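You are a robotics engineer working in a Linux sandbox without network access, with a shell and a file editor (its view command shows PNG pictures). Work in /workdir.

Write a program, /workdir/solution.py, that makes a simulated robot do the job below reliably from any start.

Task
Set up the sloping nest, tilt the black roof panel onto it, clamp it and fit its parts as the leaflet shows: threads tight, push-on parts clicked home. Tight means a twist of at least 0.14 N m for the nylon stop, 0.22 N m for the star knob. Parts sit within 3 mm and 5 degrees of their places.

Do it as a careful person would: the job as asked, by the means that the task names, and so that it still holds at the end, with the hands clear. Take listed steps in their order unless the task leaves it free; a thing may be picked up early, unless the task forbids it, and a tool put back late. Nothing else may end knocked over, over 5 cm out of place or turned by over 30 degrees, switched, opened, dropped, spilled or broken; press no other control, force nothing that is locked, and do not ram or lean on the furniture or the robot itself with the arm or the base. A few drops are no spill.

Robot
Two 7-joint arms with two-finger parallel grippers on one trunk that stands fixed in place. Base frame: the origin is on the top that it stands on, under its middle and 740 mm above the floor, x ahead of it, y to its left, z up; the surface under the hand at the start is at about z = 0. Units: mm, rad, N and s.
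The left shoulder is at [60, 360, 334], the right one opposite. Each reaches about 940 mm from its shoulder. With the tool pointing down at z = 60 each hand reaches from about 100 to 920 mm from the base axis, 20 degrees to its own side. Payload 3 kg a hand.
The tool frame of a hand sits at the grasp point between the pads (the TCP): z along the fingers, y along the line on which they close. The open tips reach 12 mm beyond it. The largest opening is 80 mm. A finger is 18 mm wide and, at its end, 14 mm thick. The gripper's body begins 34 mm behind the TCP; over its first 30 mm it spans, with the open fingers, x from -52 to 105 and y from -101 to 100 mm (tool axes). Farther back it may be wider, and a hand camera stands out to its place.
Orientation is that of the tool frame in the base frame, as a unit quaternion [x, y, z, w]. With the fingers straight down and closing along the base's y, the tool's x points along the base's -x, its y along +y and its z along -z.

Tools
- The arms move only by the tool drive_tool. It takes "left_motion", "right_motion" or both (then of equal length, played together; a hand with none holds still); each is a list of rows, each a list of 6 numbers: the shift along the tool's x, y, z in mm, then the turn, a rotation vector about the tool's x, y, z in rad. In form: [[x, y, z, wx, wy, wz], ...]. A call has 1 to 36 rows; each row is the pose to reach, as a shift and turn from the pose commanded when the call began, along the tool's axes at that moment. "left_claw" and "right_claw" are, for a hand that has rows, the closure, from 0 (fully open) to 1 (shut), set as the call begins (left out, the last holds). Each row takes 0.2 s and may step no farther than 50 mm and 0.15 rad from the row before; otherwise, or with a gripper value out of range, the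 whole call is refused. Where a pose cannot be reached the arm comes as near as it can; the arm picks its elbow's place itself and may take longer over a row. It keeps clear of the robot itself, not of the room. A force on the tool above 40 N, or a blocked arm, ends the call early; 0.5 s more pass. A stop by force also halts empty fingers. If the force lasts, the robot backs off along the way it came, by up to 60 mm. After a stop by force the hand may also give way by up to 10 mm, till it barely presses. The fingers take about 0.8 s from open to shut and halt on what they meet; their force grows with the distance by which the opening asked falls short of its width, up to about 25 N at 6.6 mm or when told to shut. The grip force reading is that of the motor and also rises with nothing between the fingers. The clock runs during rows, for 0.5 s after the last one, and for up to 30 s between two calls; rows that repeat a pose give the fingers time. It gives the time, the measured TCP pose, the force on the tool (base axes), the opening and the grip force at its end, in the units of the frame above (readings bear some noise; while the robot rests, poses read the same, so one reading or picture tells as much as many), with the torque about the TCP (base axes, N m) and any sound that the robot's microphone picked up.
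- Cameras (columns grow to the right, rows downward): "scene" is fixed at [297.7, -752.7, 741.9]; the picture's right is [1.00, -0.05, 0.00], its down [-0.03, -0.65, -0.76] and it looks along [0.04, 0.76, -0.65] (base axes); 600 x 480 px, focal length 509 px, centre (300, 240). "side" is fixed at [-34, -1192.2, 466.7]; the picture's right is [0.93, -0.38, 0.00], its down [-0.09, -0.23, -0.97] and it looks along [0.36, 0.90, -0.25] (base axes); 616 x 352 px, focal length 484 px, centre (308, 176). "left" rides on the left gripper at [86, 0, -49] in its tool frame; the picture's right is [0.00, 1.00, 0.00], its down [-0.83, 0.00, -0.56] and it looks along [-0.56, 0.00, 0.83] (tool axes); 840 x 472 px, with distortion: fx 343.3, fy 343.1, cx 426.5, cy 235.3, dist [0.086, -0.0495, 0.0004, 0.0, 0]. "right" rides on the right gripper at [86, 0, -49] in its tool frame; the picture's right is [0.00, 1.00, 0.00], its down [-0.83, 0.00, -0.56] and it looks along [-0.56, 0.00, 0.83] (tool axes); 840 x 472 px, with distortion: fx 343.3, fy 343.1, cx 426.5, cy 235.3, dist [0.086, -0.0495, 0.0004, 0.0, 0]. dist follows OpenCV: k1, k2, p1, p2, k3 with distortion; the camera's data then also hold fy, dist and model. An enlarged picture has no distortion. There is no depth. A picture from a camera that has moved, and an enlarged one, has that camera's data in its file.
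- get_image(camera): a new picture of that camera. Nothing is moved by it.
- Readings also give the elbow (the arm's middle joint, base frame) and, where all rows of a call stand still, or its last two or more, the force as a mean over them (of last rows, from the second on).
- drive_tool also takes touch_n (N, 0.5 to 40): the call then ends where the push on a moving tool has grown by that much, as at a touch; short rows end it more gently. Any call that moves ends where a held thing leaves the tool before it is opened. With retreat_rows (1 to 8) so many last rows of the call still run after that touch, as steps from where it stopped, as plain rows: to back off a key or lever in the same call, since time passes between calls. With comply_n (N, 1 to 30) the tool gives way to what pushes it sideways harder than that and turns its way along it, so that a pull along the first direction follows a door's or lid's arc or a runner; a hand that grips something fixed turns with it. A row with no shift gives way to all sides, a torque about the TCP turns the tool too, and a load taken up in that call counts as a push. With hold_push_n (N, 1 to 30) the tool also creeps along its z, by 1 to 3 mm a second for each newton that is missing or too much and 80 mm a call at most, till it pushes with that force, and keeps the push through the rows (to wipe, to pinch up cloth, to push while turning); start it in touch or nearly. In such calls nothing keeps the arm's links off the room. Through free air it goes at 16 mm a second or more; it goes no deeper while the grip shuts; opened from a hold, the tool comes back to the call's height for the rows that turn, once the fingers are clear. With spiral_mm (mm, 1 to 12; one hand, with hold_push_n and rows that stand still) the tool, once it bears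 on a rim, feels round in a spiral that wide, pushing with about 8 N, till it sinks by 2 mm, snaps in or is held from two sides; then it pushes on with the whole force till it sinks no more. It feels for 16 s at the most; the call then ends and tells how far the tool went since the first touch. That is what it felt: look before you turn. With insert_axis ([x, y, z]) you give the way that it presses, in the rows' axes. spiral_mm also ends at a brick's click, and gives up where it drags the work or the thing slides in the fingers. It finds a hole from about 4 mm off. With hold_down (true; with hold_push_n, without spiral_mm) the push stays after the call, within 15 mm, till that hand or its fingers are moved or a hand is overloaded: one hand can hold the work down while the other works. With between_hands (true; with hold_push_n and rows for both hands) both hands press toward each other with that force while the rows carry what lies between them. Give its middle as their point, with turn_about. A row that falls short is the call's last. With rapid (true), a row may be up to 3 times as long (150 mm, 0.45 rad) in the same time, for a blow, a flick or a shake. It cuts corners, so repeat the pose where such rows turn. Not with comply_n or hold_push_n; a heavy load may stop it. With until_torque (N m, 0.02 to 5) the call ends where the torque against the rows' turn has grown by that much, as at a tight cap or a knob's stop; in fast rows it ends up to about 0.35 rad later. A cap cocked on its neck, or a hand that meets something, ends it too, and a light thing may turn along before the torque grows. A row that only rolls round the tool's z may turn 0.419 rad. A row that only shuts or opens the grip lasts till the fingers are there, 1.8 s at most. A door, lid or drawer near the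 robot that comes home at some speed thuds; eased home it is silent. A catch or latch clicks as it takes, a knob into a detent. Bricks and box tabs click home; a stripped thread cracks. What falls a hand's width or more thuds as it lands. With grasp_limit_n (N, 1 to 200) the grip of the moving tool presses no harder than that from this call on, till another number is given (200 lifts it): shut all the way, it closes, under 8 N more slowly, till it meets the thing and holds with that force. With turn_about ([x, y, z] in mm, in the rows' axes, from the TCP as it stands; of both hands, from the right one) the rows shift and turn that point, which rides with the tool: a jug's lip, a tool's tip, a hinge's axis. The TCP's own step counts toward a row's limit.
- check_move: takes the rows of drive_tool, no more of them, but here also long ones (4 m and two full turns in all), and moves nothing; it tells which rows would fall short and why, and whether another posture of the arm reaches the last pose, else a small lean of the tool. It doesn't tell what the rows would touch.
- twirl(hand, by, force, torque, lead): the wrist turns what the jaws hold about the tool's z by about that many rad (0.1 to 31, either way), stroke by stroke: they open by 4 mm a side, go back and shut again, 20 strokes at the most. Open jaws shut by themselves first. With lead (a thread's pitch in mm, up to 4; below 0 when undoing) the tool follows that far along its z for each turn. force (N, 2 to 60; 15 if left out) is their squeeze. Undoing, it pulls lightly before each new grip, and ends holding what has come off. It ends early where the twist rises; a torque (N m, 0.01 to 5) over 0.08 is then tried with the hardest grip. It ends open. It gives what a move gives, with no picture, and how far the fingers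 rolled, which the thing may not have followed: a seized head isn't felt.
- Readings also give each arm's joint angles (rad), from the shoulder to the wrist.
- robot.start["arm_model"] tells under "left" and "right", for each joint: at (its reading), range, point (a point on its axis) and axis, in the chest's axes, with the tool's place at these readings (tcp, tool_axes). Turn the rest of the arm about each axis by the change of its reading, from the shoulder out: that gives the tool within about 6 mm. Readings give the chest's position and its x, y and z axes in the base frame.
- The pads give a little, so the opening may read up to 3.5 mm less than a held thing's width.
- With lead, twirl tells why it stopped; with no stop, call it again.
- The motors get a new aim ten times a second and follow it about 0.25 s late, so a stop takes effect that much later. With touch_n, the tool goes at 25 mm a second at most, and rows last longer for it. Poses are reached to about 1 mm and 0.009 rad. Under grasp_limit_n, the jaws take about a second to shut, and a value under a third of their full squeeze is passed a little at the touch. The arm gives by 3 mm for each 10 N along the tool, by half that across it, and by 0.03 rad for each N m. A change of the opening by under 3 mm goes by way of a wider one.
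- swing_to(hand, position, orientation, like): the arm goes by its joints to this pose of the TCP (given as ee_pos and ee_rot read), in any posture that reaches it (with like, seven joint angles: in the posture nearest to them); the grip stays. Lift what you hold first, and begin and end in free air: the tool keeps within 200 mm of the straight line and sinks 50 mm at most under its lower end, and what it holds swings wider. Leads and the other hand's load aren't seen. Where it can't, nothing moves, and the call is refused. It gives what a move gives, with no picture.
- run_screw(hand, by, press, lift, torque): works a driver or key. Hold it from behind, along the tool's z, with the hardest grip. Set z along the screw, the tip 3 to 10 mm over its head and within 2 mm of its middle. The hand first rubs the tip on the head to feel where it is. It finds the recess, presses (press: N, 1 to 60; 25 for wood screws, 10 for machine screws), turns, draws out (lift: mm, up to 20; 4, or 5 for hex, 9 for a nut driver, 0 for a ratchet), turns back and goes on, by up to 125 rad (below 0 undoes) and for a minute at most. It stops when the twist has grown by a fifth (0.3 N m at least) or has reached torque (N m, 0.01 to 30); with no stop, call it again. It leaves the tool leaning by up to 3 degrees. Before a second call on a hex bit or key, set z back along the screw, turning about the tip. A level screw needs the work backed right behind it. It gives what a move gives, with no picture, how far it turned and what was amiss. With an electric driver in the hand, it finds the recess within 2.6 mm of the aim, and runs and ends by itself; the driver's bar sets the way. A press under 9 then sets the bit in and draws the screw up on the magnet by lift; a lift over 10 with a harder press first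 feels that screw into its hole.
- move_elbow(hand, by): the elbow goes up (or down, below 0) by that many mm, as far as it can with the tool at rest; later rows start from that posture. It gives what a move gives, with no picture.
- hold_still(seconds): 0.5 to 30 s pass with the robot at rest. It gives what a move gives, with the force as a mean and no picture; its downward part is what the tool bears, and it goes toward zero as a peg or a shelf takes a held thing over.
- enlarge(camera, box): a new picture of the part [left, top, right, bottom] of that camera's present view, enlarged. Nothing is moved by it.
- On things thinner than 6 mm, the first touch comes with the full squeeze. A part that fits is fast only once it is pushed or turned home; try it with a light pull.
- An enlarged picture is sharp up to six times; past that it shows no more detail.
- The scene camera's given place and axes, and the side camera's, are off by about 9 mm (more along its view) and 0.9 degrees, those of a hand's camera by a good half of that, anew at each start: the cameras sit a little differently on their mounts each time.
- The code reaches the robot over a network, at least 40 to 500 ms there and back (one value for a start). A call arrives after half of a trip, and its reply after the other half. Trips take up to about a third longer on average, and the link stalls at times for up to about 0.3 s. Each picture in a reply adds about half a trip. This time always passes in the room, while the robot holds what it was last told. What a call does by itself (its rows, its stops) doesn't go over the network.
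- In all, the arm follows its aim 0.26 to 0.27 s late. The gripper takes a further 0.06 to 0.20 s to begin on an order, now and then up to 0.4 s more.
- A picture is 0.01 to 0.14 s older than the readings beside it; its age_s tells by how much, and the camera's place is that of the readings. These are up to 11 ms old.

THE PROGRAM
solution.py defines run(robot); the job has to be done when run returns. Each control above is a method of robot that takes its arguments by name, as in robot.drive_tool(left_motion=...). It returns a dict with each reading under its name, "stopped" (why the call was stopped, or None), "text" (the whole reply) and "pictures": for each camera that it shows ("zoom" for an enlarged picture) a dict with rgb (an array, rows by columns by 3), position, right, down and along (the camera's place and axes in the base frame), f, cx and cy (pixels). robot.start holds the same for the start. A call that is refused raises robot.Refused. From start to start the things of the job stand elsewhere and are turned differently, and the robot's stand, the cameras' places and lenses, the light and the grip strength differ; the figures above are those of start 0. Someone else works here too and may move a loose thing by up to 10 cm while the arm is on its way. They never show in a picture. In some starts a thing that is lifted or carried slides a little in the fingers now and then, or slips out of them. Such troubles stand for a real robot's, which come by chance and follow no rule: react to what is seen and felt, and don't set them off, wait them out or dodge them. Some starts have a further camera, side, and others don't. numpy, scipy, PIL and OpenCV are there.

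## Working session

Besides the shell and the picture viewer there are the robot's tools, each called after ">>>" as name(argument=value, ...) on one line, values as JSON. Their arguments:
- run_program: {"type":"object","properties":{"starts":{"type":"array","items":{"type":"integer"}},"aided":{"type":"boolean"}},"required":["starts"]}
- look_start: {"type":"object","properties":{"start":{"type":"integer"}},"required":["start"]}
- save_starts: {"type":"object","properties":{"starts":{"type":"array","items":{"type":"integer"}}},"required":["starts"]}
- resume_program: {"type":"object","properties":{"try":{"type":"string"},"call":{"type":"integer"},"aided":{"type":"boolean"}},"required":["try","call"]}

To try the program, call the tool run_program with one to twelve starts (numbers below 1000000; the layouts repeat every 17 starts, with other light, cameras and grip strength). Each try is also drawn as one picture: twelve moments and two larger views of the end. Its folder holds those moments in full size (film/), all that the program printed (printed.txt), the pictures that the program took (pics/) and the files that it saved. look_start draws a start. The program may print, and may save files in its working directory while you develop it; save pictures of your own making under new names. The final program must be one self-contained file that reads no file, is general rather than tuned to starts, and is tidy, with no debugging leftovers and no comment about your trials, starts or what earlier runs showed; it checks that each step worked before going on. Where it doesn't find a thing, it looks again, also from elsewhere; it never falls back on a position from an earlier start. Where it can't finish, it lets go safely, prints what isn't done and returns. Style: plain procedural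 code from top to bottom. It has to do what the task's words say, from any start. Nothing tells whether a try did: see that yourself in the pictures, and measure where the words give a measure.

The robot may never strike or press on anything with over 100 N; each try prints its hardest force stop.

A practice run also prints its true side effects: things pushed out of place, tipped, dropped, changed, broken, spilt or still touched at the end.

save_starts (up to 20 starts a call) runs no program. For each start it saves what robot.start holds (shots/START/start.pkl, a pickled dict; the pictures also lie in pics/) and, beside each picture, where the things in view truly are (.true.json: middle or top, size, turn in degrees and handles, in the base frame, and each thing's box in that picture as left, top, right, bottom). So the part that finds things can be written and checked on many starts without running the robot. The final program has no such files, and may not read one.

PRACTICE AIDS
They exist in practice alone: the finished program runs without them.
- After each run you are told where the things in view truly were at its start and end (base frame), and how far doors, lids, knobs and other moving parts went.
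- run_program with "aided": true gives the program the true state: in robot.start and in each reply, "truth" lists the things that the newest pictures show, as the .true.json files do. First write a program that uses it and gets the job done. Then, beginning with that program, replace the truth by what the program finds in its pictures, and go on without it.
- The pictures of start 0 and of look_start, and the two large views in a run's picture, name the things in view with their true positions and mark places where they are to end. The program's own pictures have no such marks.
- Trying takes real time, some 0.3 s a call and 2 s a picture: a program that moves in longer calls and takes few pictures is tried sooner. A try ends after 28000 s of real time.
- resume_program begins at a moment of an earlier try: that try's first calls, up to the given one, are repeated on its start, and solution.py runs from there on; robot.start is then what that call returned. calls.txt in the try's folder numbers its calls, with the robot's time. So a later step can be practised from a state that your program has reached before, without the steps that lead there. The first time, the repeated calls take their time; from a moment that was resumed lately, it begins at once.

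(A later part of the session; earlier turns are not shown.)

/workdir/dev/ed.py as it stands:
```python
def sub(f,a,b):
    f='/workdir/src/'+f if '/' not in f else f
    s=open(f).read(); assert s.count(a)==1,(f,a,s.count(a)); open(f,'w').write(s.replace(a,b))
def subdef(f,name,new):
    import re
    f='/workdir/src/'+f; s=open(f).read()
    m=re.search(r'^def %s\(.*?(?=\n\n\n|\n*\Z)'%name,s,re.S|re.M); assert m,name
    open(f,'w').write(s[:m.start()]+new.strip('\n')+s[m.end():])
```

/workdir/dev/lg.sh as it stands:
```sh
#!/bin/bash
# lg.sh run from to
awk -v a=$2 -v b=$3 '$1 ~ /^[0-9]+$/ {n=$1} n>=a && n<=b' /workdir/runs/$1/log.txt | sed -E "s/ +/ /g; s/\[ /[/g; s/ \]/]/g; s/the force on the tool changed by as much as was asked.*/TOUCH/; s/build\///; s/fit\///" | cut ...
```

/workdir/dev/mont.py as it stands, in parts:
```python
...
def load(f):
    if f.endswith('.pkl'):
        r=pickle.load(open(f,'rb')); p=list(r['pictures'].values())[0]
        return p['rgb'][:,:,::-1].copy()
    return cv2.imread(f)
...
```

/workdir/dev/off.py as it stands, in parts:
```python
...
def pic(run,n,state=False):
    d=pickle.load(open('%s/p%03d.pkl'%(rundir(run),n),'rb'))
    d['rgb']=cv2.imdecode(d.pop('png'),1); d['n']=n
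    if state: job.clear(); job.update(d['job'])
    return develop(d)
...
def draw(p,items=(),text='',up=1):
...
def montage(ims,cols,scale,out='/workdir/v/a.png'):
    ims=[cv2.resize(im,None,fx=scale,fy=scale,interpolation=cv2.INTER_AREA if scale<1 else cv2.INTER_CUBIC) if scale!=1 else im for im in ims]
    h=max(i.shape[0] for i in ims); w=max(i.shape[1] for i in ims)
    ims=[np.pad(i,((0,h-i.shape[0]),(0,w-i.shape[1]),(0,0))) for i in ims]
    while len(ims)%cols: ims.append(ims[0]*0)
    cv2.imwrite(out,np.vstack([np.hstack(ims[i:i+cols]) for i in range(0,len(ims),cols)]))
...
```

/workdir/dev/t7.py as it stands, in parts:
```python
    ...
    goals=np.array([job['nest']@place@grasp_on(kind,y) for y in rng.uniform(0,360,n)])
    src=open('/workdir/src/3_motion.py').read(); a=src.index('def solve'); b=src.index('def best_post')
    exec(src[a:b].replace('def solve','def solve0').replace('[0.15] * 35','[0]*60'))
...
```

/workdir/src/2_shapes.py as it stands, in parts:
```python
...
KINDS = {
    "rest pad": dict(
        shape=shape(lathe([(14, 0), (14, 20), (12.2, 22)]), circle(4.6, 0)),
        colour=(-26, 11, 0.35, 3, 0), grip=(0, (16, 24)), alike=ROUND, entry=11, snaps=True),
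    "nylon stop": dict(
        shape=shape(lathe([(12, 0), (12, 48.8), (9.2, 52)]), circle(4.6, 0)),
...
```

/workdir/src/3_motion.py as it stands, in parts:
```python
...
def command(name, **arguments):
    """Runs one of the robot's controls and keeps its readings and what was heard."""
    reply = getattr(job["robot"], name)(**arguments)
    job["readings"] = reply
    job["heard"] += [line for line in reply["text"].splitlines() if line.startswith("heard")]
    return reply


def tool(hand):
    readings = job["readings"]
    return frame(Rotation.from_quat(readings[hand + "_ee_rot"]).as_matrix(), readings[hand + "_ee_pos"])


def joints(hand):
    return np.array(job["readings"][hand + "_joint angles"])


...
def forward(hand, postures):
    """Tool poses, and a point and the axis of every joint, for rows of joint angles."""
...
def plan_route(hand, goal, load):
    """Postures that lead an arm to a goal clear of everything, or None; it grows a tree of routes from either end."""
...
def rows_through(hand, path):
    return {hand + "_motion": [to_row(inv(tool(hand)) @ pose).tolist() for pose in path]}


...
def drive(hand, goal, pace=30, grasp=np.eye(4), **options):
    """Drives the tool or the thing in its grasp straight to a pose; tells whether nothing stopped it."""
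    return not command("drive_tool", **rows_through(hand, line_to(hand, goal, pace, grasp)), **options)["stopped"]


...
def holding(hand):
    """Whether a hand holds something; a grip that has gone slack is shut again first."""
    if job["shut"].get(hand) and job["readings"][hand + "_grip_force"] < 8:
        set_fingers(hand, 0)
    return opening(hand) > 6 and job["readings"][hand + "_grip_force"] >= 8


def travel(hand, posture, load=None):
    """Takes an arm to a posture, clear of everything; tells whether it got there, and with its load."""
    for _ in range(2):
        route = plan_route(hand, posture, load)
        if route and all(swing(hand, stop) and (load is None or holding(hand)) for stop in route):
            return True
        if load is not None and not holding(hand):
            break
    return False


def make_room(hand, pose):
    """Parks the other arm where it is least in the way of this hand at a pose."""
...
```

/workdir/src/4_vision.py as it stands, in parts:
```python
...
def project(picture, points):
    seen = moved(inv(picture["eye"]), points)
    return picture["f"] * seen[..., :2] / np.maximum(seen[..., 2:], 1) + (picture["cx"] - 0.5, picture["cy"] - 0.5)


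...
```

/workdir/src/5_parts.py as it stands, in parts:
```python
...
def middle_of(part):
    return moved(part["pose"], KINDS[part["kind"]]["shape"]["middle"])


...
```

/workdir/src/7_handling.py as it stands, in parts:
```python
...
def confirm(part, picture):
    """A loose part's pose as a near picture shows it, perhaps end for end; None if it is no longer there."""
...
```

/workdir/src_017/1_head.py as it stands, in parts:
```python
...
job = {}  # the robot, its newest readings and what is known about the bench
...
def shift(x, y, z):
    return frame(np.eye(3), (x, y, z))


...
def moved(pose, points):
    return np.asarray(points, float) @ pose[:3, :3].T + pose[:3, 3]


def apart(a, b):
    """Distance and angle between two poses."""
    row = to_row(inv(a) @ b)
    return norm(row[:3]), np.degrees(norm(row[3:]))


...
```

View /workdir/runs/018_start6/film.png

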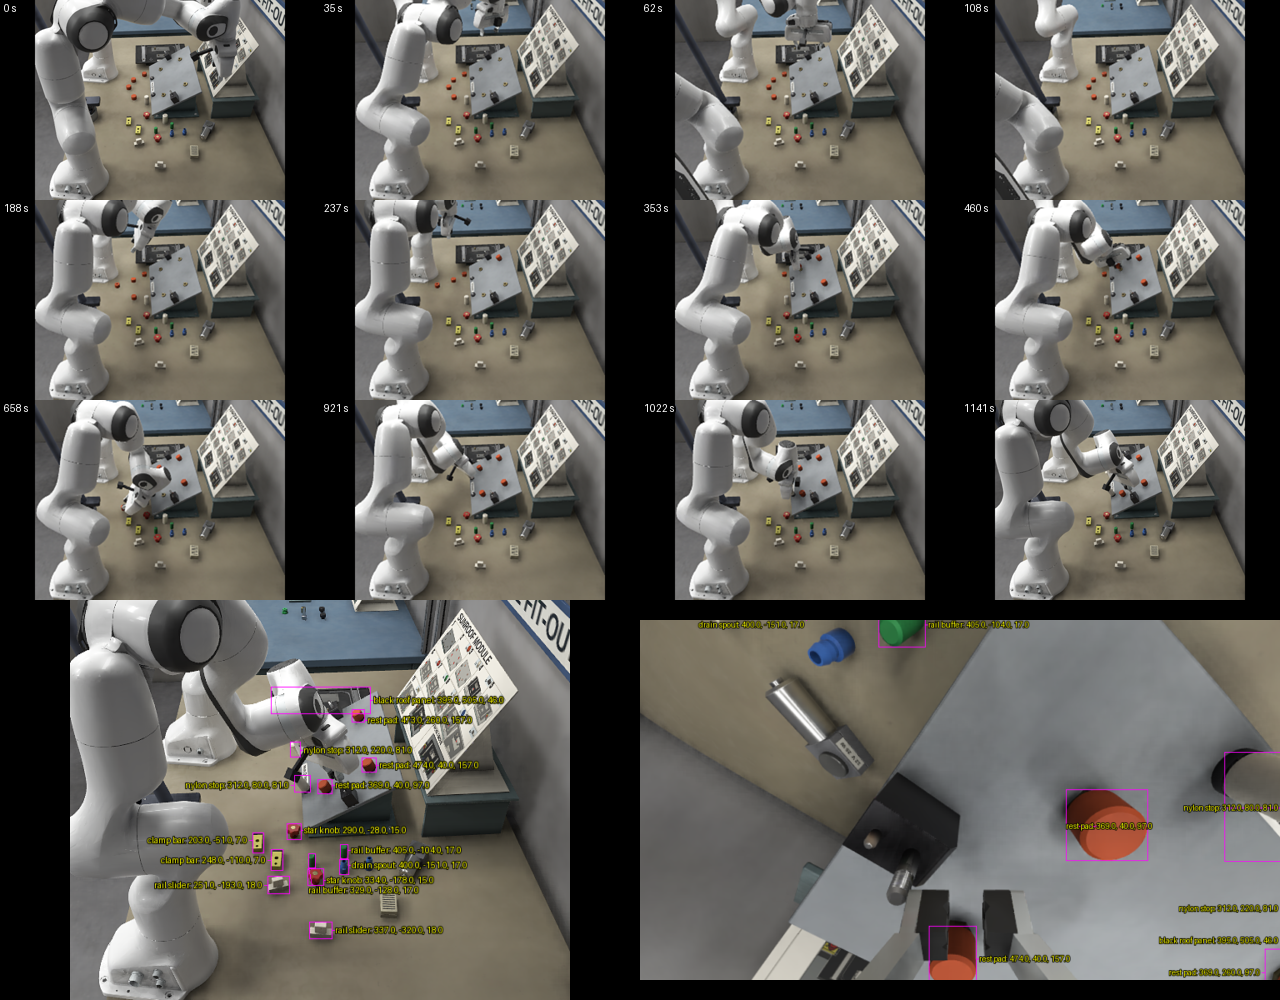

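```bash
cd /workdir; cat > /tmp/e10.py <<'EOF'
exec(open('/workdir/dev/ed.py').read())
subdef('3_motion.py','swing','''
def swing_once(hand, posture):
    """Moves an arm a short way to a posture, by rows if it cannot swing; tells whether it got there."""
    goal = forward(hand, posture)[0][0]
    try:
        command("swing_to", hand=hand, position=goal[:3, 3].tolist(), like=posture.tolist(),
                orientation=Rotation.from_matrix(goal[:3, :3]).as_quat().tolist())
    except job["robot"].Refused:
        count = int(np.abs(posture - joints(hand)).sum() / 0.055) + 2
        path = forward(hand, np.linspace(joints(hand), posture, count))[0]
        for first in range(1, count, 36):
            if (apart(tool(hand), path[first - 1])[0] > 8
                    or command("drive_tool", **rows_through(hand, path[first:first + 36]))["stopped"]):
                break
    distance, angle = apart(tool(hand), goal)
    return distance < 10 and angle < 3


def swing(hand, posture):
    """Moves an arm evenly in all joints to a posture, in legs that hardly bulge or sag; tells whether it got there."""
    start = joints(hand)
    passed = forward(hand, np.linspace(start, posture, 9))[0][:, :3, 3]
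    bulge = norm(passed - np.linspace(passed[0], passed[-1], 9), axis=1).max()
    sag = passed[[0, -1], 2].min() - passed[:, 2].min()
    legs = 1 + int(max(np.abs(posture - start)[:6].max() / 1.3, np.sqrt(bulge / 130), np.sqrt(sag / 25)))
    return all(swing_once(hand, stop) for stop in np.linspace(start, posture, legs + 1)[1:])
''')
subdef('3_motion.py','travel','''
def travel(hand, posture, load=None):
    """Takes an arm to a posture, clear of everything; tells whether it got there, and with its load."""
    for _ in range(3):
        route = plan_route(hand, posture, load)
        if route and all(swing(hand, stop) and (load is None or holding(hand)) for stop in route):
            return True
        if load is not None and not holding(hand):
            break
        drive(hand, shift(0, 0, 30) @ tool(hand) @ shift(0, 0, -20), 8, touch_n=10)
    return False
''')
EOF
python /tmp/e10.py; cat > dev/t20.py <<'EOF'
"""crops of confirm with both hypotheses: RUN:PIC"""
exec(open('/workdir/dev/off.py').read().split("if __name__")[0])
def log(*a): print(*a)
ims=[];ims2=[]
for a in sys.argv[1:]:
    run,n=a.split(':'); n=int(n)
    p=pic(run,n,True); part=min(job['loose'],key=lambda q:norm(middle_of(q)-(shift(0,0,-40)@p['tool']@shift(0,0,30))[:3,3]))
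    pose=confirm(part,p); pose=part['pose'] if pose is None else pose
    form=KINDS[part['kind']]['shape']; u,v=project(p,moved(pose,form['middle'])).astype(int)
    for L,items in ((ims,[]),(ims2,[(form,pose)])):
        im=draw(p,items,up=3); im=np.pad(im,((150,150),(150,150),(0,0))); L.append(im[3*v:3*v+300,3*u:3*u+300])
montage(ims+ims2,len(ims),1)
EOF
python dev/t20.py 018_start6:{28,33,38,47,48,49}
```

```text
   confirm rest pad 0.67 0.56
   confirm rest pad 0.64 0.7
   confirm rest pad 0.66 0.76
   confirm rest pad 0.57 0.74
   confirm rest pad 0.49 0.59
   confirm rest pad 0.78 0.56
```

View /workdir/v/a.png

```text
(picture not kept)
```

```bash
cd /workdir; grep -n "def swing_once" src/3_motion.py; cat > /tmp/t.py <<'EOF'
exec(open('/workdir/dev/off.py').read().split("if __name__")[0])
ims=[]
for n in (52,55,57,59,61,63,67,69,71,73,75,77):
    p=pic('017_start1',n,True); c=[q for q in job['loose'] if q['kind']=='clamp bar']
    if not c: continue
    part=min(c,key=lambda q:norm(middle_of(q)-p['tool'][:3,3])); u,v=project(p,middle_of(part)).astype(int)
    print(n,p['stack'],moved(inv(part['pose']),p['eye'][:3,3]).round())
    im=draw(p,[],up=2); im=np.pad(im,((200,200),(200,200),(0,0))); ims.append(im[2*v+60:2*v+340,2*u:2*u+400])
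montage(ims,4,1)
EOF
python /tmp/t.py
```

```text
265:def swing_once(hand, posture):
52 build/fit/pick [  1. -45. 160.]
55 build/fit/fasten/in_hand [ 248. -310.  360.]
57 build/fit/pick [158.  -1. -31.]
59 build/fit/pick [163.   1. -16.]
61 build/fit/pick [159.  -3. -27.]
63 build/fit/pick [163.   3. -17.]
67 build/fit/pick [159.  -3. -28.]
69 build/fit/pick [162.   1. -21.]
71 build/fit/pick [147.  -3. -23.]
73 build/fit/pick [148.  -1. -22.]
75 build/fit/pick [146.  -3. -23.]
77 build/fit/pick [145.  -4. -28.]
```

View /workdir/v/a.png

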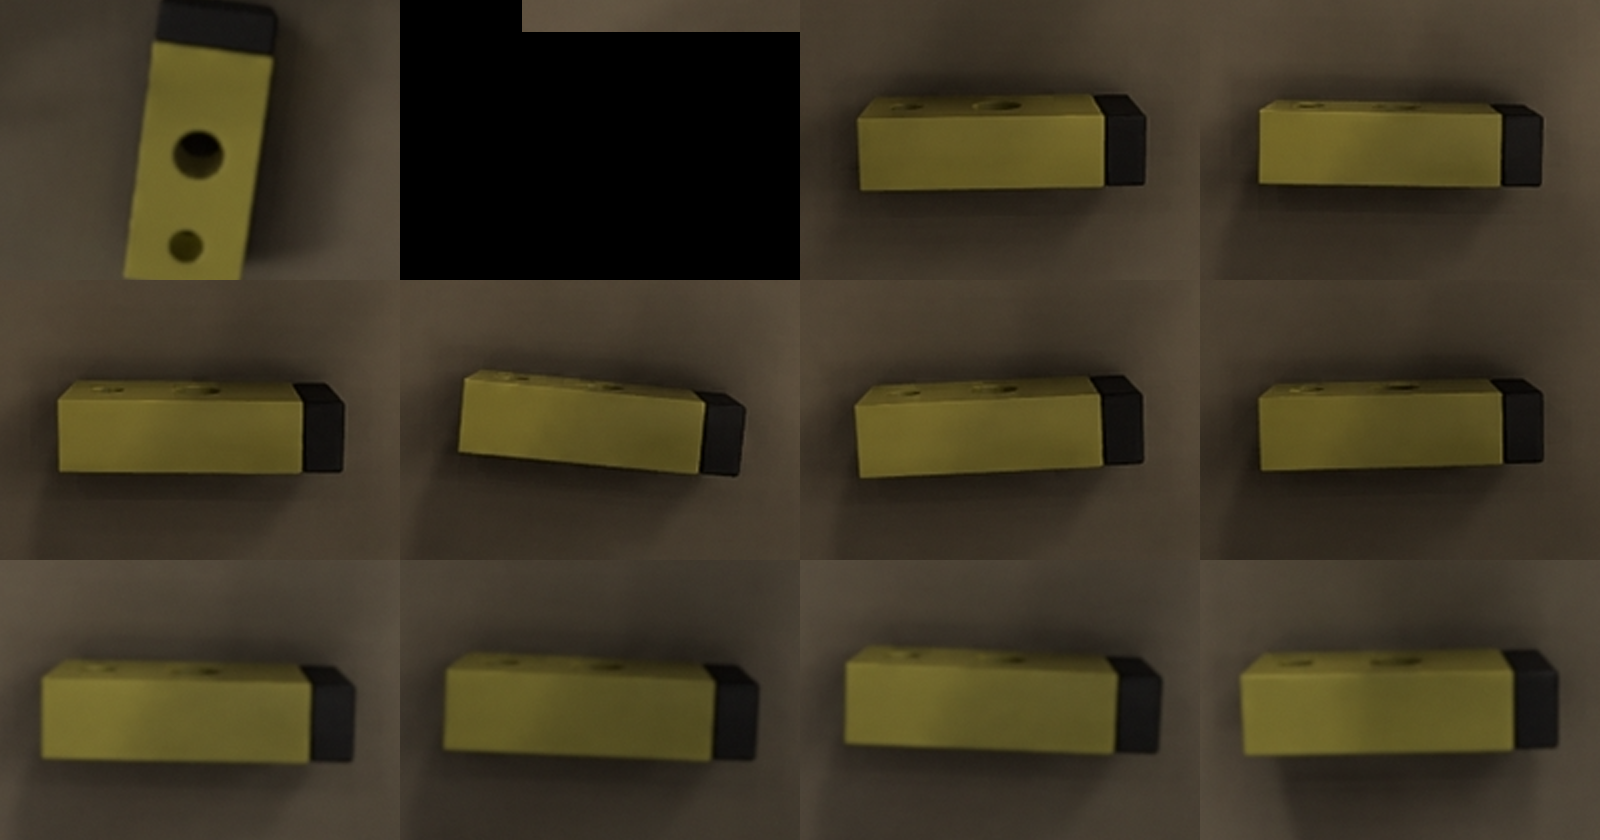

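```bash
cd /workdir; python dev/ev.py '018_start2' '018_start3' | grep -v NOTRAVEL | cut -c1-230;  grep -E "SURVEY|DROP" runs/018_start2/log.txt | sed -E "s/ +/ /g; s/\[ /[/g; s/ \]/]/g; s/np.float64//g" | cut -c1-150 
```

```text
== 018_start2
95 d pad [268,242,0,0,0,-1] r c3.9: 105 thud; DROP thud
130 d pad [260,37,0,0,0,-1] r c4.6: 140 thud; DROP thud
203 d stop [198,-44,0,0,0,11] l c3.3: 216 thud; DROP thud
221 d stop [188,-50,0,0,0,8] l c3.0: gone
228 a stop [180,-88,12,150,90,-132] r c2.7: relay
254 a stop [180,41,52,180,0,60] r c4.1: 266 /set_down/travel/swing LEFT; relay
271 d stop [203,84,0,0,0,0] r c3.0: gone
278 a stop [216,124,12,-163,90,88] l c3.9: relay
436 d knob [301,-248,0,0,0,22] l c4.2: 450 thud; DROP thud
456 d knob [221,-98,0,0,0,22] l c4.0: 485 ghten/set_fingers/stay the force on the tool passed it; 487 ghten/set_fingers/stay the force on the tool passed it; 490 ghten/set_fingers/stay the force on the tool passed it; 492 ghten/se
507 d knob [402,226,161,0,-30,0] r c4.5: 519 fit/pick/pick/drive the force on the tool passed it; 522 rry/carry/travel/swing LEFT
592 a knob [231,255,16,-17,90,5] r c8.1: relay
610 d knob [180,40,0,0,0,-90] r c3.2: relay
640 d knob [180,40,0,0,0,-120] r c3.2: relay
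668 d knob [180,40,0,0,0,-30] r c3.1: relay
696 d knob [180,40,0,0,0,30] r c3.1: relay
726 d knob [180,40,0,0,0,60] r c4.2: relay
757 d knob [180,40,0,0,0,-60] l c4.5: relay
856 a knob [236,-182,8,0,69,-126] l c6.0: relay
877 d knob [180,40,0,0,0,120] l c4.5: relay
908 d knob [180,40,0,0,0,90] l c4.4: slid [0.9,0.2,-4.5,0.0,-0.0,-0.0]; relay
938 d knob [180,40,0,0,0,90] l c4.4: relay
972 d knob [180,40,0,0,0,90] r c3.8: 986 thud; DROP thud
1057 a knob [347,-243,16,-13,90,161] l c4.8: relay
1146 d buffer [302,-144,0,0,0,0] l c5.3: 1159 fit/fit/pick/drive the held thing left the tool; t
== 018_start3
138 d pad [301,198,0,0,0,8] r c4.9: gone
148 d pad [242,266,0,0,0,-2] r c3.4: 158 thud; DROP thud
190 d stop [184,170,0,0,0,0] r c3.0: 200 thud; DROP thud
256 d stop [217,182,0,0,0,12] r c2.9: gone
265 a stop [228,189,12,-179,90,35] r c3.4: relay
283 d stop [180,60,0,0,0,-90] r c2.9: gone
364 d bar [236,-80,0,0,0,-174] r c7.3: 378 thud; DROP thud
404 a bar [295,-51,0,0,0,164] r c4.7: 413 fit/pick/pick/drive the force on the tool changed b
420 a bar [297,-52,0,0,0,170] r c4.9: 434 thud; DROP thud
440 a bar [166,-80,11,152,-90,98] r c3.6: relay
482 d knob [309,-121,0,0,0,-10] r c4.3: 501 thud; 502 thud; DROP thud
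712 d buffer [383,-90,0,0,0,10] r c4.1: 725 thud; DROP thud
861 d spout [440,-138,0,0,0,-4] r c4.4: 876 thud; DROP thud
972 a spout [291,-63,10,0,90,146] r c4.4: relay
 DROP rest pad [266.8 243. 124.4] ['heard: thud']
 SURVEY ['rest pad'] 1s [('{rest pad <[296.5 202.8 14.] [2.1 90. 43.6]>}', (0.74))]
 DROP rest pad [260. 36.8 161.8] ['heard: thud']
 SURVEY ['rest pad'] 0s [('{rest pad <[131.3 -39.2 0.1] [-0. 0. 10.1]>}', (0.84))]
 DROP nylon stop [201.3 -47.1 141.7] ['heard: thud, thud']
 SURVEY ['nylon stop'] 1s [('{nylon stop <[187.5 -49.9 0.1] [-0. -0. 8.1]>}', (0.56))]
 SURVEY ['nylon stop'] 4s [('{nylon stop <[180.4 -88.3 12.] [149.5 90. -131.5]>}', (0.66))]
 SURVEY ['nylon stop'] 1s [('{nylon stop <[202.6 84.4 0.1] [0. 0. 0.5]>}', (0.54))]
 SURVEY ['nylon stop'] 4s [('{nylon stop <[216.4 124.5 12.] [-163. 90. 87.8]>}', (0.76))]
 DROP panel
 SURVEY ['clamp bar'] 1s [('{clamp bar <[260.9 -184.4 0.1] [0. 0. 154.3]>}', (0.82))]
 DROP star knob [394.6 224.5 272.] ['heard: thud, thud']
 SURVEY ['star knob'] 2s [('{star knob <[230.9 255.3 15.7] [-17.2 90. 4.6]>}', (0.72))]
 SURVEY ['star knob'] 17s []
 SURVEY ['star knob', 'star knob'] 10s [('{star knob <[236.2 -181.9 8.4] [-0. 69. -126.2]>}', (0.58))]
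 DROP star knob [397.4 -138.6 270.6] ['heard: thud, thud']
 SURVEY ['star knob', 'star knob'] 16s [('{star knob <[347.4 -242.6 15.7] [-12.8 90. 161.4]>}', (0.58))]
 DROP rail buffer [294.3 -146.6 136.] ['heard: snap']
```

```bash
cd /workdir; dev/lg.sh 018_start2 478 524 215 | sed 's/the force on the tool passed its limit/FORCE/; s/ M \[[^]]*\]//' | grep -v "pick/travel\|PIC"; dev/lg.sh 018_start2 258 268 170| sed 's/ M \[[^]]*\]//'
```

```text
478 1133.3 fasten/insert/reach/drive l {'touch_n': 6} [384.8 225.9 192.6] F [-0.4 0.2 -0.1] w 31.5 32.9 
479 1135.2 fasten/insert/drive l {'touch_n': 4} [388.5 225.6 185.1] F [0.4 -0.5 0.8] w 31.5 33.0 ['stopped in row 6 (left hand): TOUCH
 h touch <[-0.2 -0.2 8.1] [0.1 -0.3 0.2]>
480 1137.1 fasten/insert/stay l {'hold_push_n': 10} [388.5 225.6 185.1] F [4. -0.8 -7.9] w 31.5 33.1 
 h push <[-0.2 -0.2 8.1] [0.1 -0.3 0.2]>
481 1138.8 fasten/set_fingers/stay l {'left_claw': 0.48} [388.5 225.6 185.1] F [-1.1 0.2 0.3] w 41.5 0.0 
 = plan_strokes None 0.1s
482 1140.1 fasten/tighten/reach/drive l [393.5 225.9 176.7] F [-0.1 0.2 -0.5] w 41.5 0.0 
483 1141.0 fasten/tighten/reach/drive l [391.7 225.4 179.6] F [0.9 -0. -0.4] w 41.5 0.1 
484 1148.4 fit/fasten/tighten l {'by': 12.57, 'force': 20, 'torque': 0.3, 'lead': 1.25} [391.2 225.6 179.9] F [3.4 -5.5 -38.2] w 32.0 17.5 ['stopped: FORCE at 40 
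 h twirl <[-0.4 0.2 0.9] [0.1 -0.1 158.5]>
485 1149.9 fasten/tighten/set_fingers/stay l {'left_claw': 0.47} [392.2 225.5 178.6] F [-0.1 0.1 -0.8] w 46.8 0.1 ['stopped in row 1 (left hand): FORCE at 51 N (t
486 1151.8 fit/fasten/tighten l {'by': 12.57, 'force': 20, 'torque': 0.3, 'lead': 1.25} [392.4 225. 178.8] F [-7.3 4.7 -1.4] w 31.8 19.8 ['stopped: FORCE at 40 
 h twirl <[0.4 0.7 -0.7] [0. 0.1 -0.2]>
487 1153.4 fasten/tighten/set_fingers/stay l {'left_claw': 0.48} [392.5 225. 177.9] F [0.8 0.2 1.5] w 36.6 0.0 ['stopped in row 1 (left hand): FORCE at 40 N (the r
488 1154.3 fasten/tighten/reach/drive l [391.8 225.1 179.4] F [-1.3 -2.8 0.7] w 32.2 1.4 
489 1156.0 fit/fasten/tighten l {'by': 12.57, 'force': 20, 'torque': 0.3, 'lead': 1.25} [391.4 225. 180.2] F [1.2 -3.6 -2.8] w 32.1 19.6 ['stopped: FORCE at 40 N 
 h twirl <[0.6 0.5 1.] [-0.2 -0. -0.3]>
490 1157.5 fasten/tighten/set_fingers/stay l {'left_claw': 0.47} [392.1 224.9 179.7] F [0.1 0.4 -0.7] w 46.2 0.1 ['stopped in row 1 (left hand): FORCE at 42 N (th
491 1159.7 fit/fasten/tighten l {'by': 12.57, 'force': 20, 'torque': 0.3, 'lead': 1.25} [392. 224.7 180.1] F [1.8 -0.1 7.5] w 32.0 19.0 ['stopped: FORCE at 40 N (t
 h twirl <[0.4 1. 0.6] [-0.3 -0.2 0.]>
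492 1161.7 fasten/tighten/set_fingers/stay l {'left_claw': 0.47} [393.1 224.1 178.8] F [-1.5 0.4 -0.3] w 46.1 0.1 ['stopped in row 1 (left hand): FORCE at 42 N (the 
493 1162.7 fasten/tighten/reach/drive l [391.9 225.4 178.9] F [-0.3 -2.6 -2.4] w 32.1 2.5 
494 1164.6 fit/fasten/tighten l {'by': 12.57, 'force': 20, 'torque': 0.3, 'lead': 1.25} [391.8 225.6 178.9] F [4.5 -6.2 -33.7] w 32.1 20.0 ['stopped: FORCE at 40
 h twirl <[0.4 -0.1 -0.3] [-0.1 0.1 -0.1]>
495 1166.2 fasten/tighten/set_fingers/stay l {'left_claw': 0.47} [391.4 226.3 178.6] F [0. 0.8 0.3] w 33.7 0.1 ['stopped in row 1 (left hand): FORCE at 48 N (the r
496 1167.7 fit/fasten/tighten l {'by': 12.57, 'force': 20, 'torque': 0.3, 'lead': 1.25} [391.1 226.1 178.8] F [1.4 -0.1 6.6] w 31.9 20.0 ['stopped: FORCE at 40 N (th
 h twirl <[0.7 -0.9 -0.] [-0.1 -0.2 -0.1]>
497 1169.3 fasten/tighten/set_fingers/stay l {'left_claw': 0.48} [391.8 225.7 178.8] F [0.9 -1.1 -1.2] w 32.4 1.5 ['stopped in row 1 (left hand): FORCE at 40 N (th
498 1170.3 fasten/withdraw/drive l [391.4 225.5 179.4] F [-1.7 2.2 4.6] w 32.1 5.1 ['stopped in row 2 (left hand): FORCE at 42 N (the readings are from after the 
499 1172.0 fasten/withdraw/drive l [375.7 225.7 229.5] F [0.5 0.2 -0.1] w 32.5 0.0 
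 seen star knob 7 > 0.66 []
501 1175.8 look_down/look/travel/swing l [382.4 101.5 356.] F [0.1 0.9 -0.2] w 32.5 0.0 
502 1177.1 look_down/look/set_fingers/stay l {'left_claw': 0.0} [382.3 101.5 356.] F [-0.2 -0.3 -0.1] w 79.7 0.0 
504 1179.2 look_down/look/travel/swing l [382.8 -1.8 356.5] F [0.1 -0.6 -0.1] w 79.7 0.1 
505 1180.1 look_down/look/set_fingers/stay l {'left_claw': 0.0} [382.8 -1.6 356.4] F [0.6 0.2 0.3] w 79.7 0.1 
 seen star knob 7 > 0.62 []
 = plan_direct {{star knob <[402.5 225.8 161.2] [-0. -30. 0.]>} right cost 4.5 grasp <[0. 0. 25.] [180. 0. -90.]> q[1.18 0.35 0.01 1.9 -0.7 0.82 0.09]} 1.4s
507 1185.2 make_room/travel/swing/swing l [581.5 487.6 459.9] F [-0.6 -0.4 -0.1] w 79.7 0.0 
508 1187.8 pick/make_room/travel/swing l [238.5 947.5 307.7] F [-0.4 0.8 -1.6] w 79.7 0.0 
509 1188.9 pick/pick/set_fingers/stay r {'right_claw': 0.48} [236.8 -948.3 318.4] F [-0.9 -0.6 0.6] w 41.4 0.1 
 confirm star knob 0.76 0.15
 = confirm <[402.4 226. 161.1] [12.7 -27.4 -26.1]> 0.3s
514 1198.4 pick/pick/reach/drive r [353.4 227.4 243.6] F [0.3 -0.6 -1.] w 41.4 0.1 
515 1199.4 pick/pick/reach/drive r [355.4 225.4 242.3] F [-0.2 -0.8 -0.3] w 41.4 0.0 
516 1201.7 pick/pick/drive r {'touch_n': 6} [374.3 225.8 210.7] F [-0.6 0.7 0.7] w 41.4 0.0 
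517 1203.8 pick/pick/drive r {'touch_n': 6} [389.6 226.7 182.9] F [0.3 -0. 0.2] w 41.4 0.1 
518 1205.1 pick/pick/set_fingers/stay r {'right_claw': 1.0} [389.5 226.7 182.8] F [-0.3 0. -0.4] w 31.6 33.1 
519 1206.5 pick/pick/drive r [387.5 225.2 185.1] F [0. -1.5 -0.6] w 31.6 33.0 ['stopped in row 4 (right hand): FORCE at 46 N (the readings are from after the']
520 1208.1 carry/carry/travel/swing r [385.6 224.4 188.3] F [0.2 1. -0.2] w 31.2 33.1 ['stopped (right hand): FORCE at 40 N (the readings are from after the stop)
521 1209.5 carry/carry/travel/swing r [383.3 222.9 193.] F [2.6 2. -1.9] w 31.0 33.1 ['stopped (right hand): FORCE at 40 N (the readings are from after the stop);
522 1211.7 carry/carry/travel/swing r [382.2 225.9 216.1] F [-0.9 0.4 0.8] w 0.0 16.6 ['stopped (right hand): the held thing left the tool; the commanded pose is now the measured one']
523 1215.0 make_room/travel/swing/swing r [687.9 -431.8 470.2] F [-0. -0.8 -0.4] w 0.0 16.9 
524 1218.4 look/make_room/travel/swing r [237.2 -947.3 318.5] F [0.6 -0.1 -0.2] w 0.0 16.1 
258 PIC 43 fit/pick/pick
 confirm nylon stop 0.86 0.62
 = confirm <[180.4 40.5 52.] [180. 0. 60.]> 0.1s
259 621.5 pick/pick/drive r {'touch_n': 6} [186.8 44. 51.8] F [-0.1 -0.5 -0.7] w 30.2 0.1 
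260 623.5 pick/pick/drive r {'touch_n': 6} [180.5 39.8 23.8] F [-0. 0.3 0.2] w 30.2 0.0 
261 624.4 pick/pick/reach/drive r {'touch_n': 6} [180.8 41. 22.5] F [-0.6 -0.5 0.4] w 30.2 0.1 
262 625.5 pick/pick/set_fingers/stay r {'right_claw': 1.0} [180.9 41. 22.7] F [1.1 -0. -0.5] w 23.1 33.1 
263 627.6 pick/pick/drive r [194.8 47.5 89.] F [1. 0.3 1.] w 23.3 33.2 
264 PIC 44 fit/set_down/in_hand
 = plan_rest ({nylon stop <[193. 62.5 12.] [90. -60. -30.]>}, <[178.6 37.8 21.] [-180. 27.4 60.]>, [1.22 0.34 0.02 2.29 0.1 0.99 -3.02]) 1.0s
265 631.8 set_down/make_room/travel/swing l [256. 928. 207.7] F [-0. -1.3 0.1] w 79.8 0.1 
266 634.3 set_down/travel/swing r [189.4 61.1 155.7] F [0.1 0.7 -0.5] w 0.0 25.6 ['stopped (right hand): the held thing left the tool; the commanded
267 636.0 look/make_room/travel/swing l [236.6 947.8 319.1] F [0.5 -0.7 0.4] w 79.8 0.0 
268 638.4 look_down/look/travel/swing r [232.4 61.2 271.] F [-0.3 -0.1 -0.4] w 0.0 25.1 
```

```bash
cd /workdir; grep -E "^(484|486|489|491|494|496) " runs/018_start2/log.txt | sed -E "s/ +/ /g; s/\{.*\}//; s/the force on the tool passed its limit/FORCE/; s/\(the readings.*commanded//" | cut -c1-250; cat > /tmp/t.py <<'EOF'
import glob,re
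for d in sorted(glob.glob('/workdir/runs/01[0-9]*')):
    try: L=open(d+'/log.txt').read().split('\n')
    except: continue
    out=[]
    for i,l in enumerate(L):
        if "'torque': 0.3" in l:
            h=re.findall(r'-?\d+\.?\d*',L[i+1])[2] if 'h twirl' in L[i+1] else '?'
            r=re.search(r'rolled: (\S+?)\'',l)
            out.append('%s%s/%s%s'%(l.split()[3],h,r and round(float(r.group(1)),1),'!F' if 'passed its limit' in l else 'T' if 'rose to' in l else ''))
    if out: print(d[-12:],' '.join(out)[:330])
EOF
python /tmp/t.py
```

```text
484 1148.4 fit/fit/fasten/tighten l  [391.2 225.6 179.9] F [ 3.4 -5.5 -38.2] M [ 0.02 -0.05 0.03] w 32.0 17.5 ['stopped: FORCE at 40 N  ', 'fingers rolled: 3.246', 'strokes: 2']
486 1151.8 fit/fit/fasten/tighten l  [392.4 225. 178.8] F [-7.3 4.7 -1.4] M [-0.04 -0.03 -0.05] w 31.8 19.8 ['stopped: FORCE at 40 N  ', 'fingers rolled: 0.0', 'strokes: 0']
489 1156.0 fit/fit/fasten/tighten l  [391.4 225. 180.2] F [ 1.2 -3.6 -2.8] M [-0.13 0.03 0.02] w 32.1 19.6 ['stopped: FORCE at 40 N  ', 'fingers rolled: 0.0', 'strokes: 0']
491 1159.7 fit/fit/fasten/tighten l  [392. 224.7 180.1] F [ 1.8 -0.1 7.5] M [0.16 0.09 0.02] w 32.0 19.0 ['stopped: FORCE at 40 N  ', 'fingers rolled: 0.0', 'strokes: 0']
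494 1164.6 fit/fit/fasten/tighten l  [391.8 225.6 178.9] F [ 4.5 -6.2 -33.7] M [-0.53 -0.13 0.07] w 32.1 20.0 ['stopped: FORCE at 40 N  ', 'fingers rolled: 0.0', 'strokes: 0']
496 1167.7 fit/fit/fasten/tighten l  [391.1 226.1 178.8] F [ 1.4 -0.1 6.6] M [0.05 0.09 0. ] w 31.9 20.0 ['stopped: FORCE at 40 N  ', 'fingers rolled: 0.0', 'strokes: 0']
s/014_start0 l4.1/2.1 l5.1/0.5!F l5.1/0.4!F l5./0.4!F l7.6/0.5!F l7.6/0.3!F l9.7/0.5!F l6.5/0.7!F l10.9/2.1 l7.7/2.1 l12.5/2.1 l16.6/2.1 l17.3/2.1 l16.6/2.1 l17.3/2.1 l16.9/2.1 l17.3/2.1 l17.8/2.1 l17./2.1 l16.5/2.1 l15.6/2.1 l15.2/2.1 l15.2/2.1 l14.6/2.1 l14.4/2.1 l12.4/1.5T l6.1/2.1 l5.6/2.1 l5.6/2.1 l5./2.1 l4.4/2.1 l5./2.1 l4.5/2.1 l4.1/
s/014_start1 r6.5/2.1 r6.9/2.1 r6.2/2.1 r5.7/2.1 r4.3/2.1 r3.2/2.1 r2./2.1 r1.3/2.1 r0.9/2.1 r-0.4/2.1 r0./2.1 r-1.1/2.1 r0.2/2.1 r-1.1/2.1 r-0.1/2.1 r-0.3/2.1 r-0.6/2.1 r-0.2/2.1 r0.1/0.8T l6.4/2.1 l6./2.1 l5.3/2.1 l5.3/2.1 l5./2.1 l5.1/2.1 l4.3/2.1 l4.3/2.1 l3.5/2.1 l3.3/2.1 l3.1/2.1 l2./2.1 l2./2.1 l1.9/2.1 l1.3/2.1 l0.7/2.1 l-0.1/2.1 l-0
s/014_start3 r7./2.1 r6.2/2.1 r5.7/2.1 r6./2.1 r5.2/2.1 r4.5/2.1 r4.1/2.1 r4.1/2.1 r4./2.1 r3.3/2.1 r3.9/2.1 r3.8/2.1 r3.6/2.1 r2.8/2.1 r2.1/2.1 r1.8/2.1 r1.6/2.1 r0.2/2.1 r0.6/0.2T l7./2.1 l6.7/2.1 l6.6/2.1 l5.8/2.1 l5.6/2.1 l4.8/2.1 l4.2/2.1 l3.2/2.1 l2.2/2.1 l2.6/2.1 l1.6/2.1 l0.5/2.1 l-0.2/2.1 l-0.6/2.1 l-0.9/2.1 l-0.8/2.1 l-1./2.1 l-0.3
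s/016_start0 l5.8/12.6 l3.1/12.6 l1.5/12.6 l1.3/0.2T l1.2/0.2T l4.8/12.6 l2./12.6 l-0./12.6 l0.2/0.2T l-0./0.0T
017_start106 r4.6/12.6 r2.3/12.6 r0.3/12.6 r0.3/0.2T r0.1/0.0T l5.1/12.6 l2.8/12.6 l1.2/12.6 l1./0.2T l0.9/0.0T
017_start107 l8.6/12.6 l8.3/0.7!F l9./12.6 l7.7/11.7T l7.9/0.0T l4.8/12.6 l1.6/12.6 l-1.1/12.6 l-1.4/0.2T l-1.5/0.0T
017_start111 r4.4/12.6 r0.9/12.6 r-1.4/12.6 r-1.5/0.2T r-1.5/0.0T l4.1/12.6 l1.5/12.6 l0.1/12.6 l-0.2/0.2T l-0.4/0.0T
017_start112 r4.3/12.6 r1.9/12.6 r-1.3/12.6 r-1.7/0.2T r-1.6/0.0T l4.9/12.6 l2.3/12.6 l-0.3/12.6 l-0.6/0.2T l-0.7/0.0T
017_start114 l3.5/12.6 l0.2/12.6 l-3.1/12.6 l-3.6/0.2T l-4./0.0T l4.9/12.6 l2.7/12.6 l0.4/12.6 l-0./0.2T l-0.3/0.0T
017_start116 r6.7/5.8 r4.6/12.6 r1.5/12.6 r0.2/6.5T r0./0.0T l5.4/12.6 l2./12.6 l-0.9/12.6 l-1.4/0.4T l-1.4/0.0T
s/017_start7 r4.7/12.6 r3.6/12.6 r0.2/12.6 r-0./0.2T r-0.4/0.0T r2.6/12.6 r0.8/12.6 r-1.2/12.6 r-1.3/0.2T r-1.6/0.0T
/018_start13 l-2.5/12.6 l-2.1/12.6 l-4.4/12.6 l-0.4/0.3T l-0.8/0.0T l-2.7/12.6 l-2.3/12.6 l-2.7/12.6 l-0.1/0.2T l-0.3/0.0T
s/018_start2 l0.9/3.2!F l-0.7/0.0!F l1./0.0!F l0.6/0.0!F l-0.3/0.0!F l-0./0.0!F r-3.6/12.6 r-2.3/12.6 r-3.3/12.6 r-0.1/0.2T r-0.2/0.0T
s/018_start3 r-1.8/12.6 r-0.4/12.6 r-4.1/12.6 r-0.7/0.2T r-0.8/0.0T
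```

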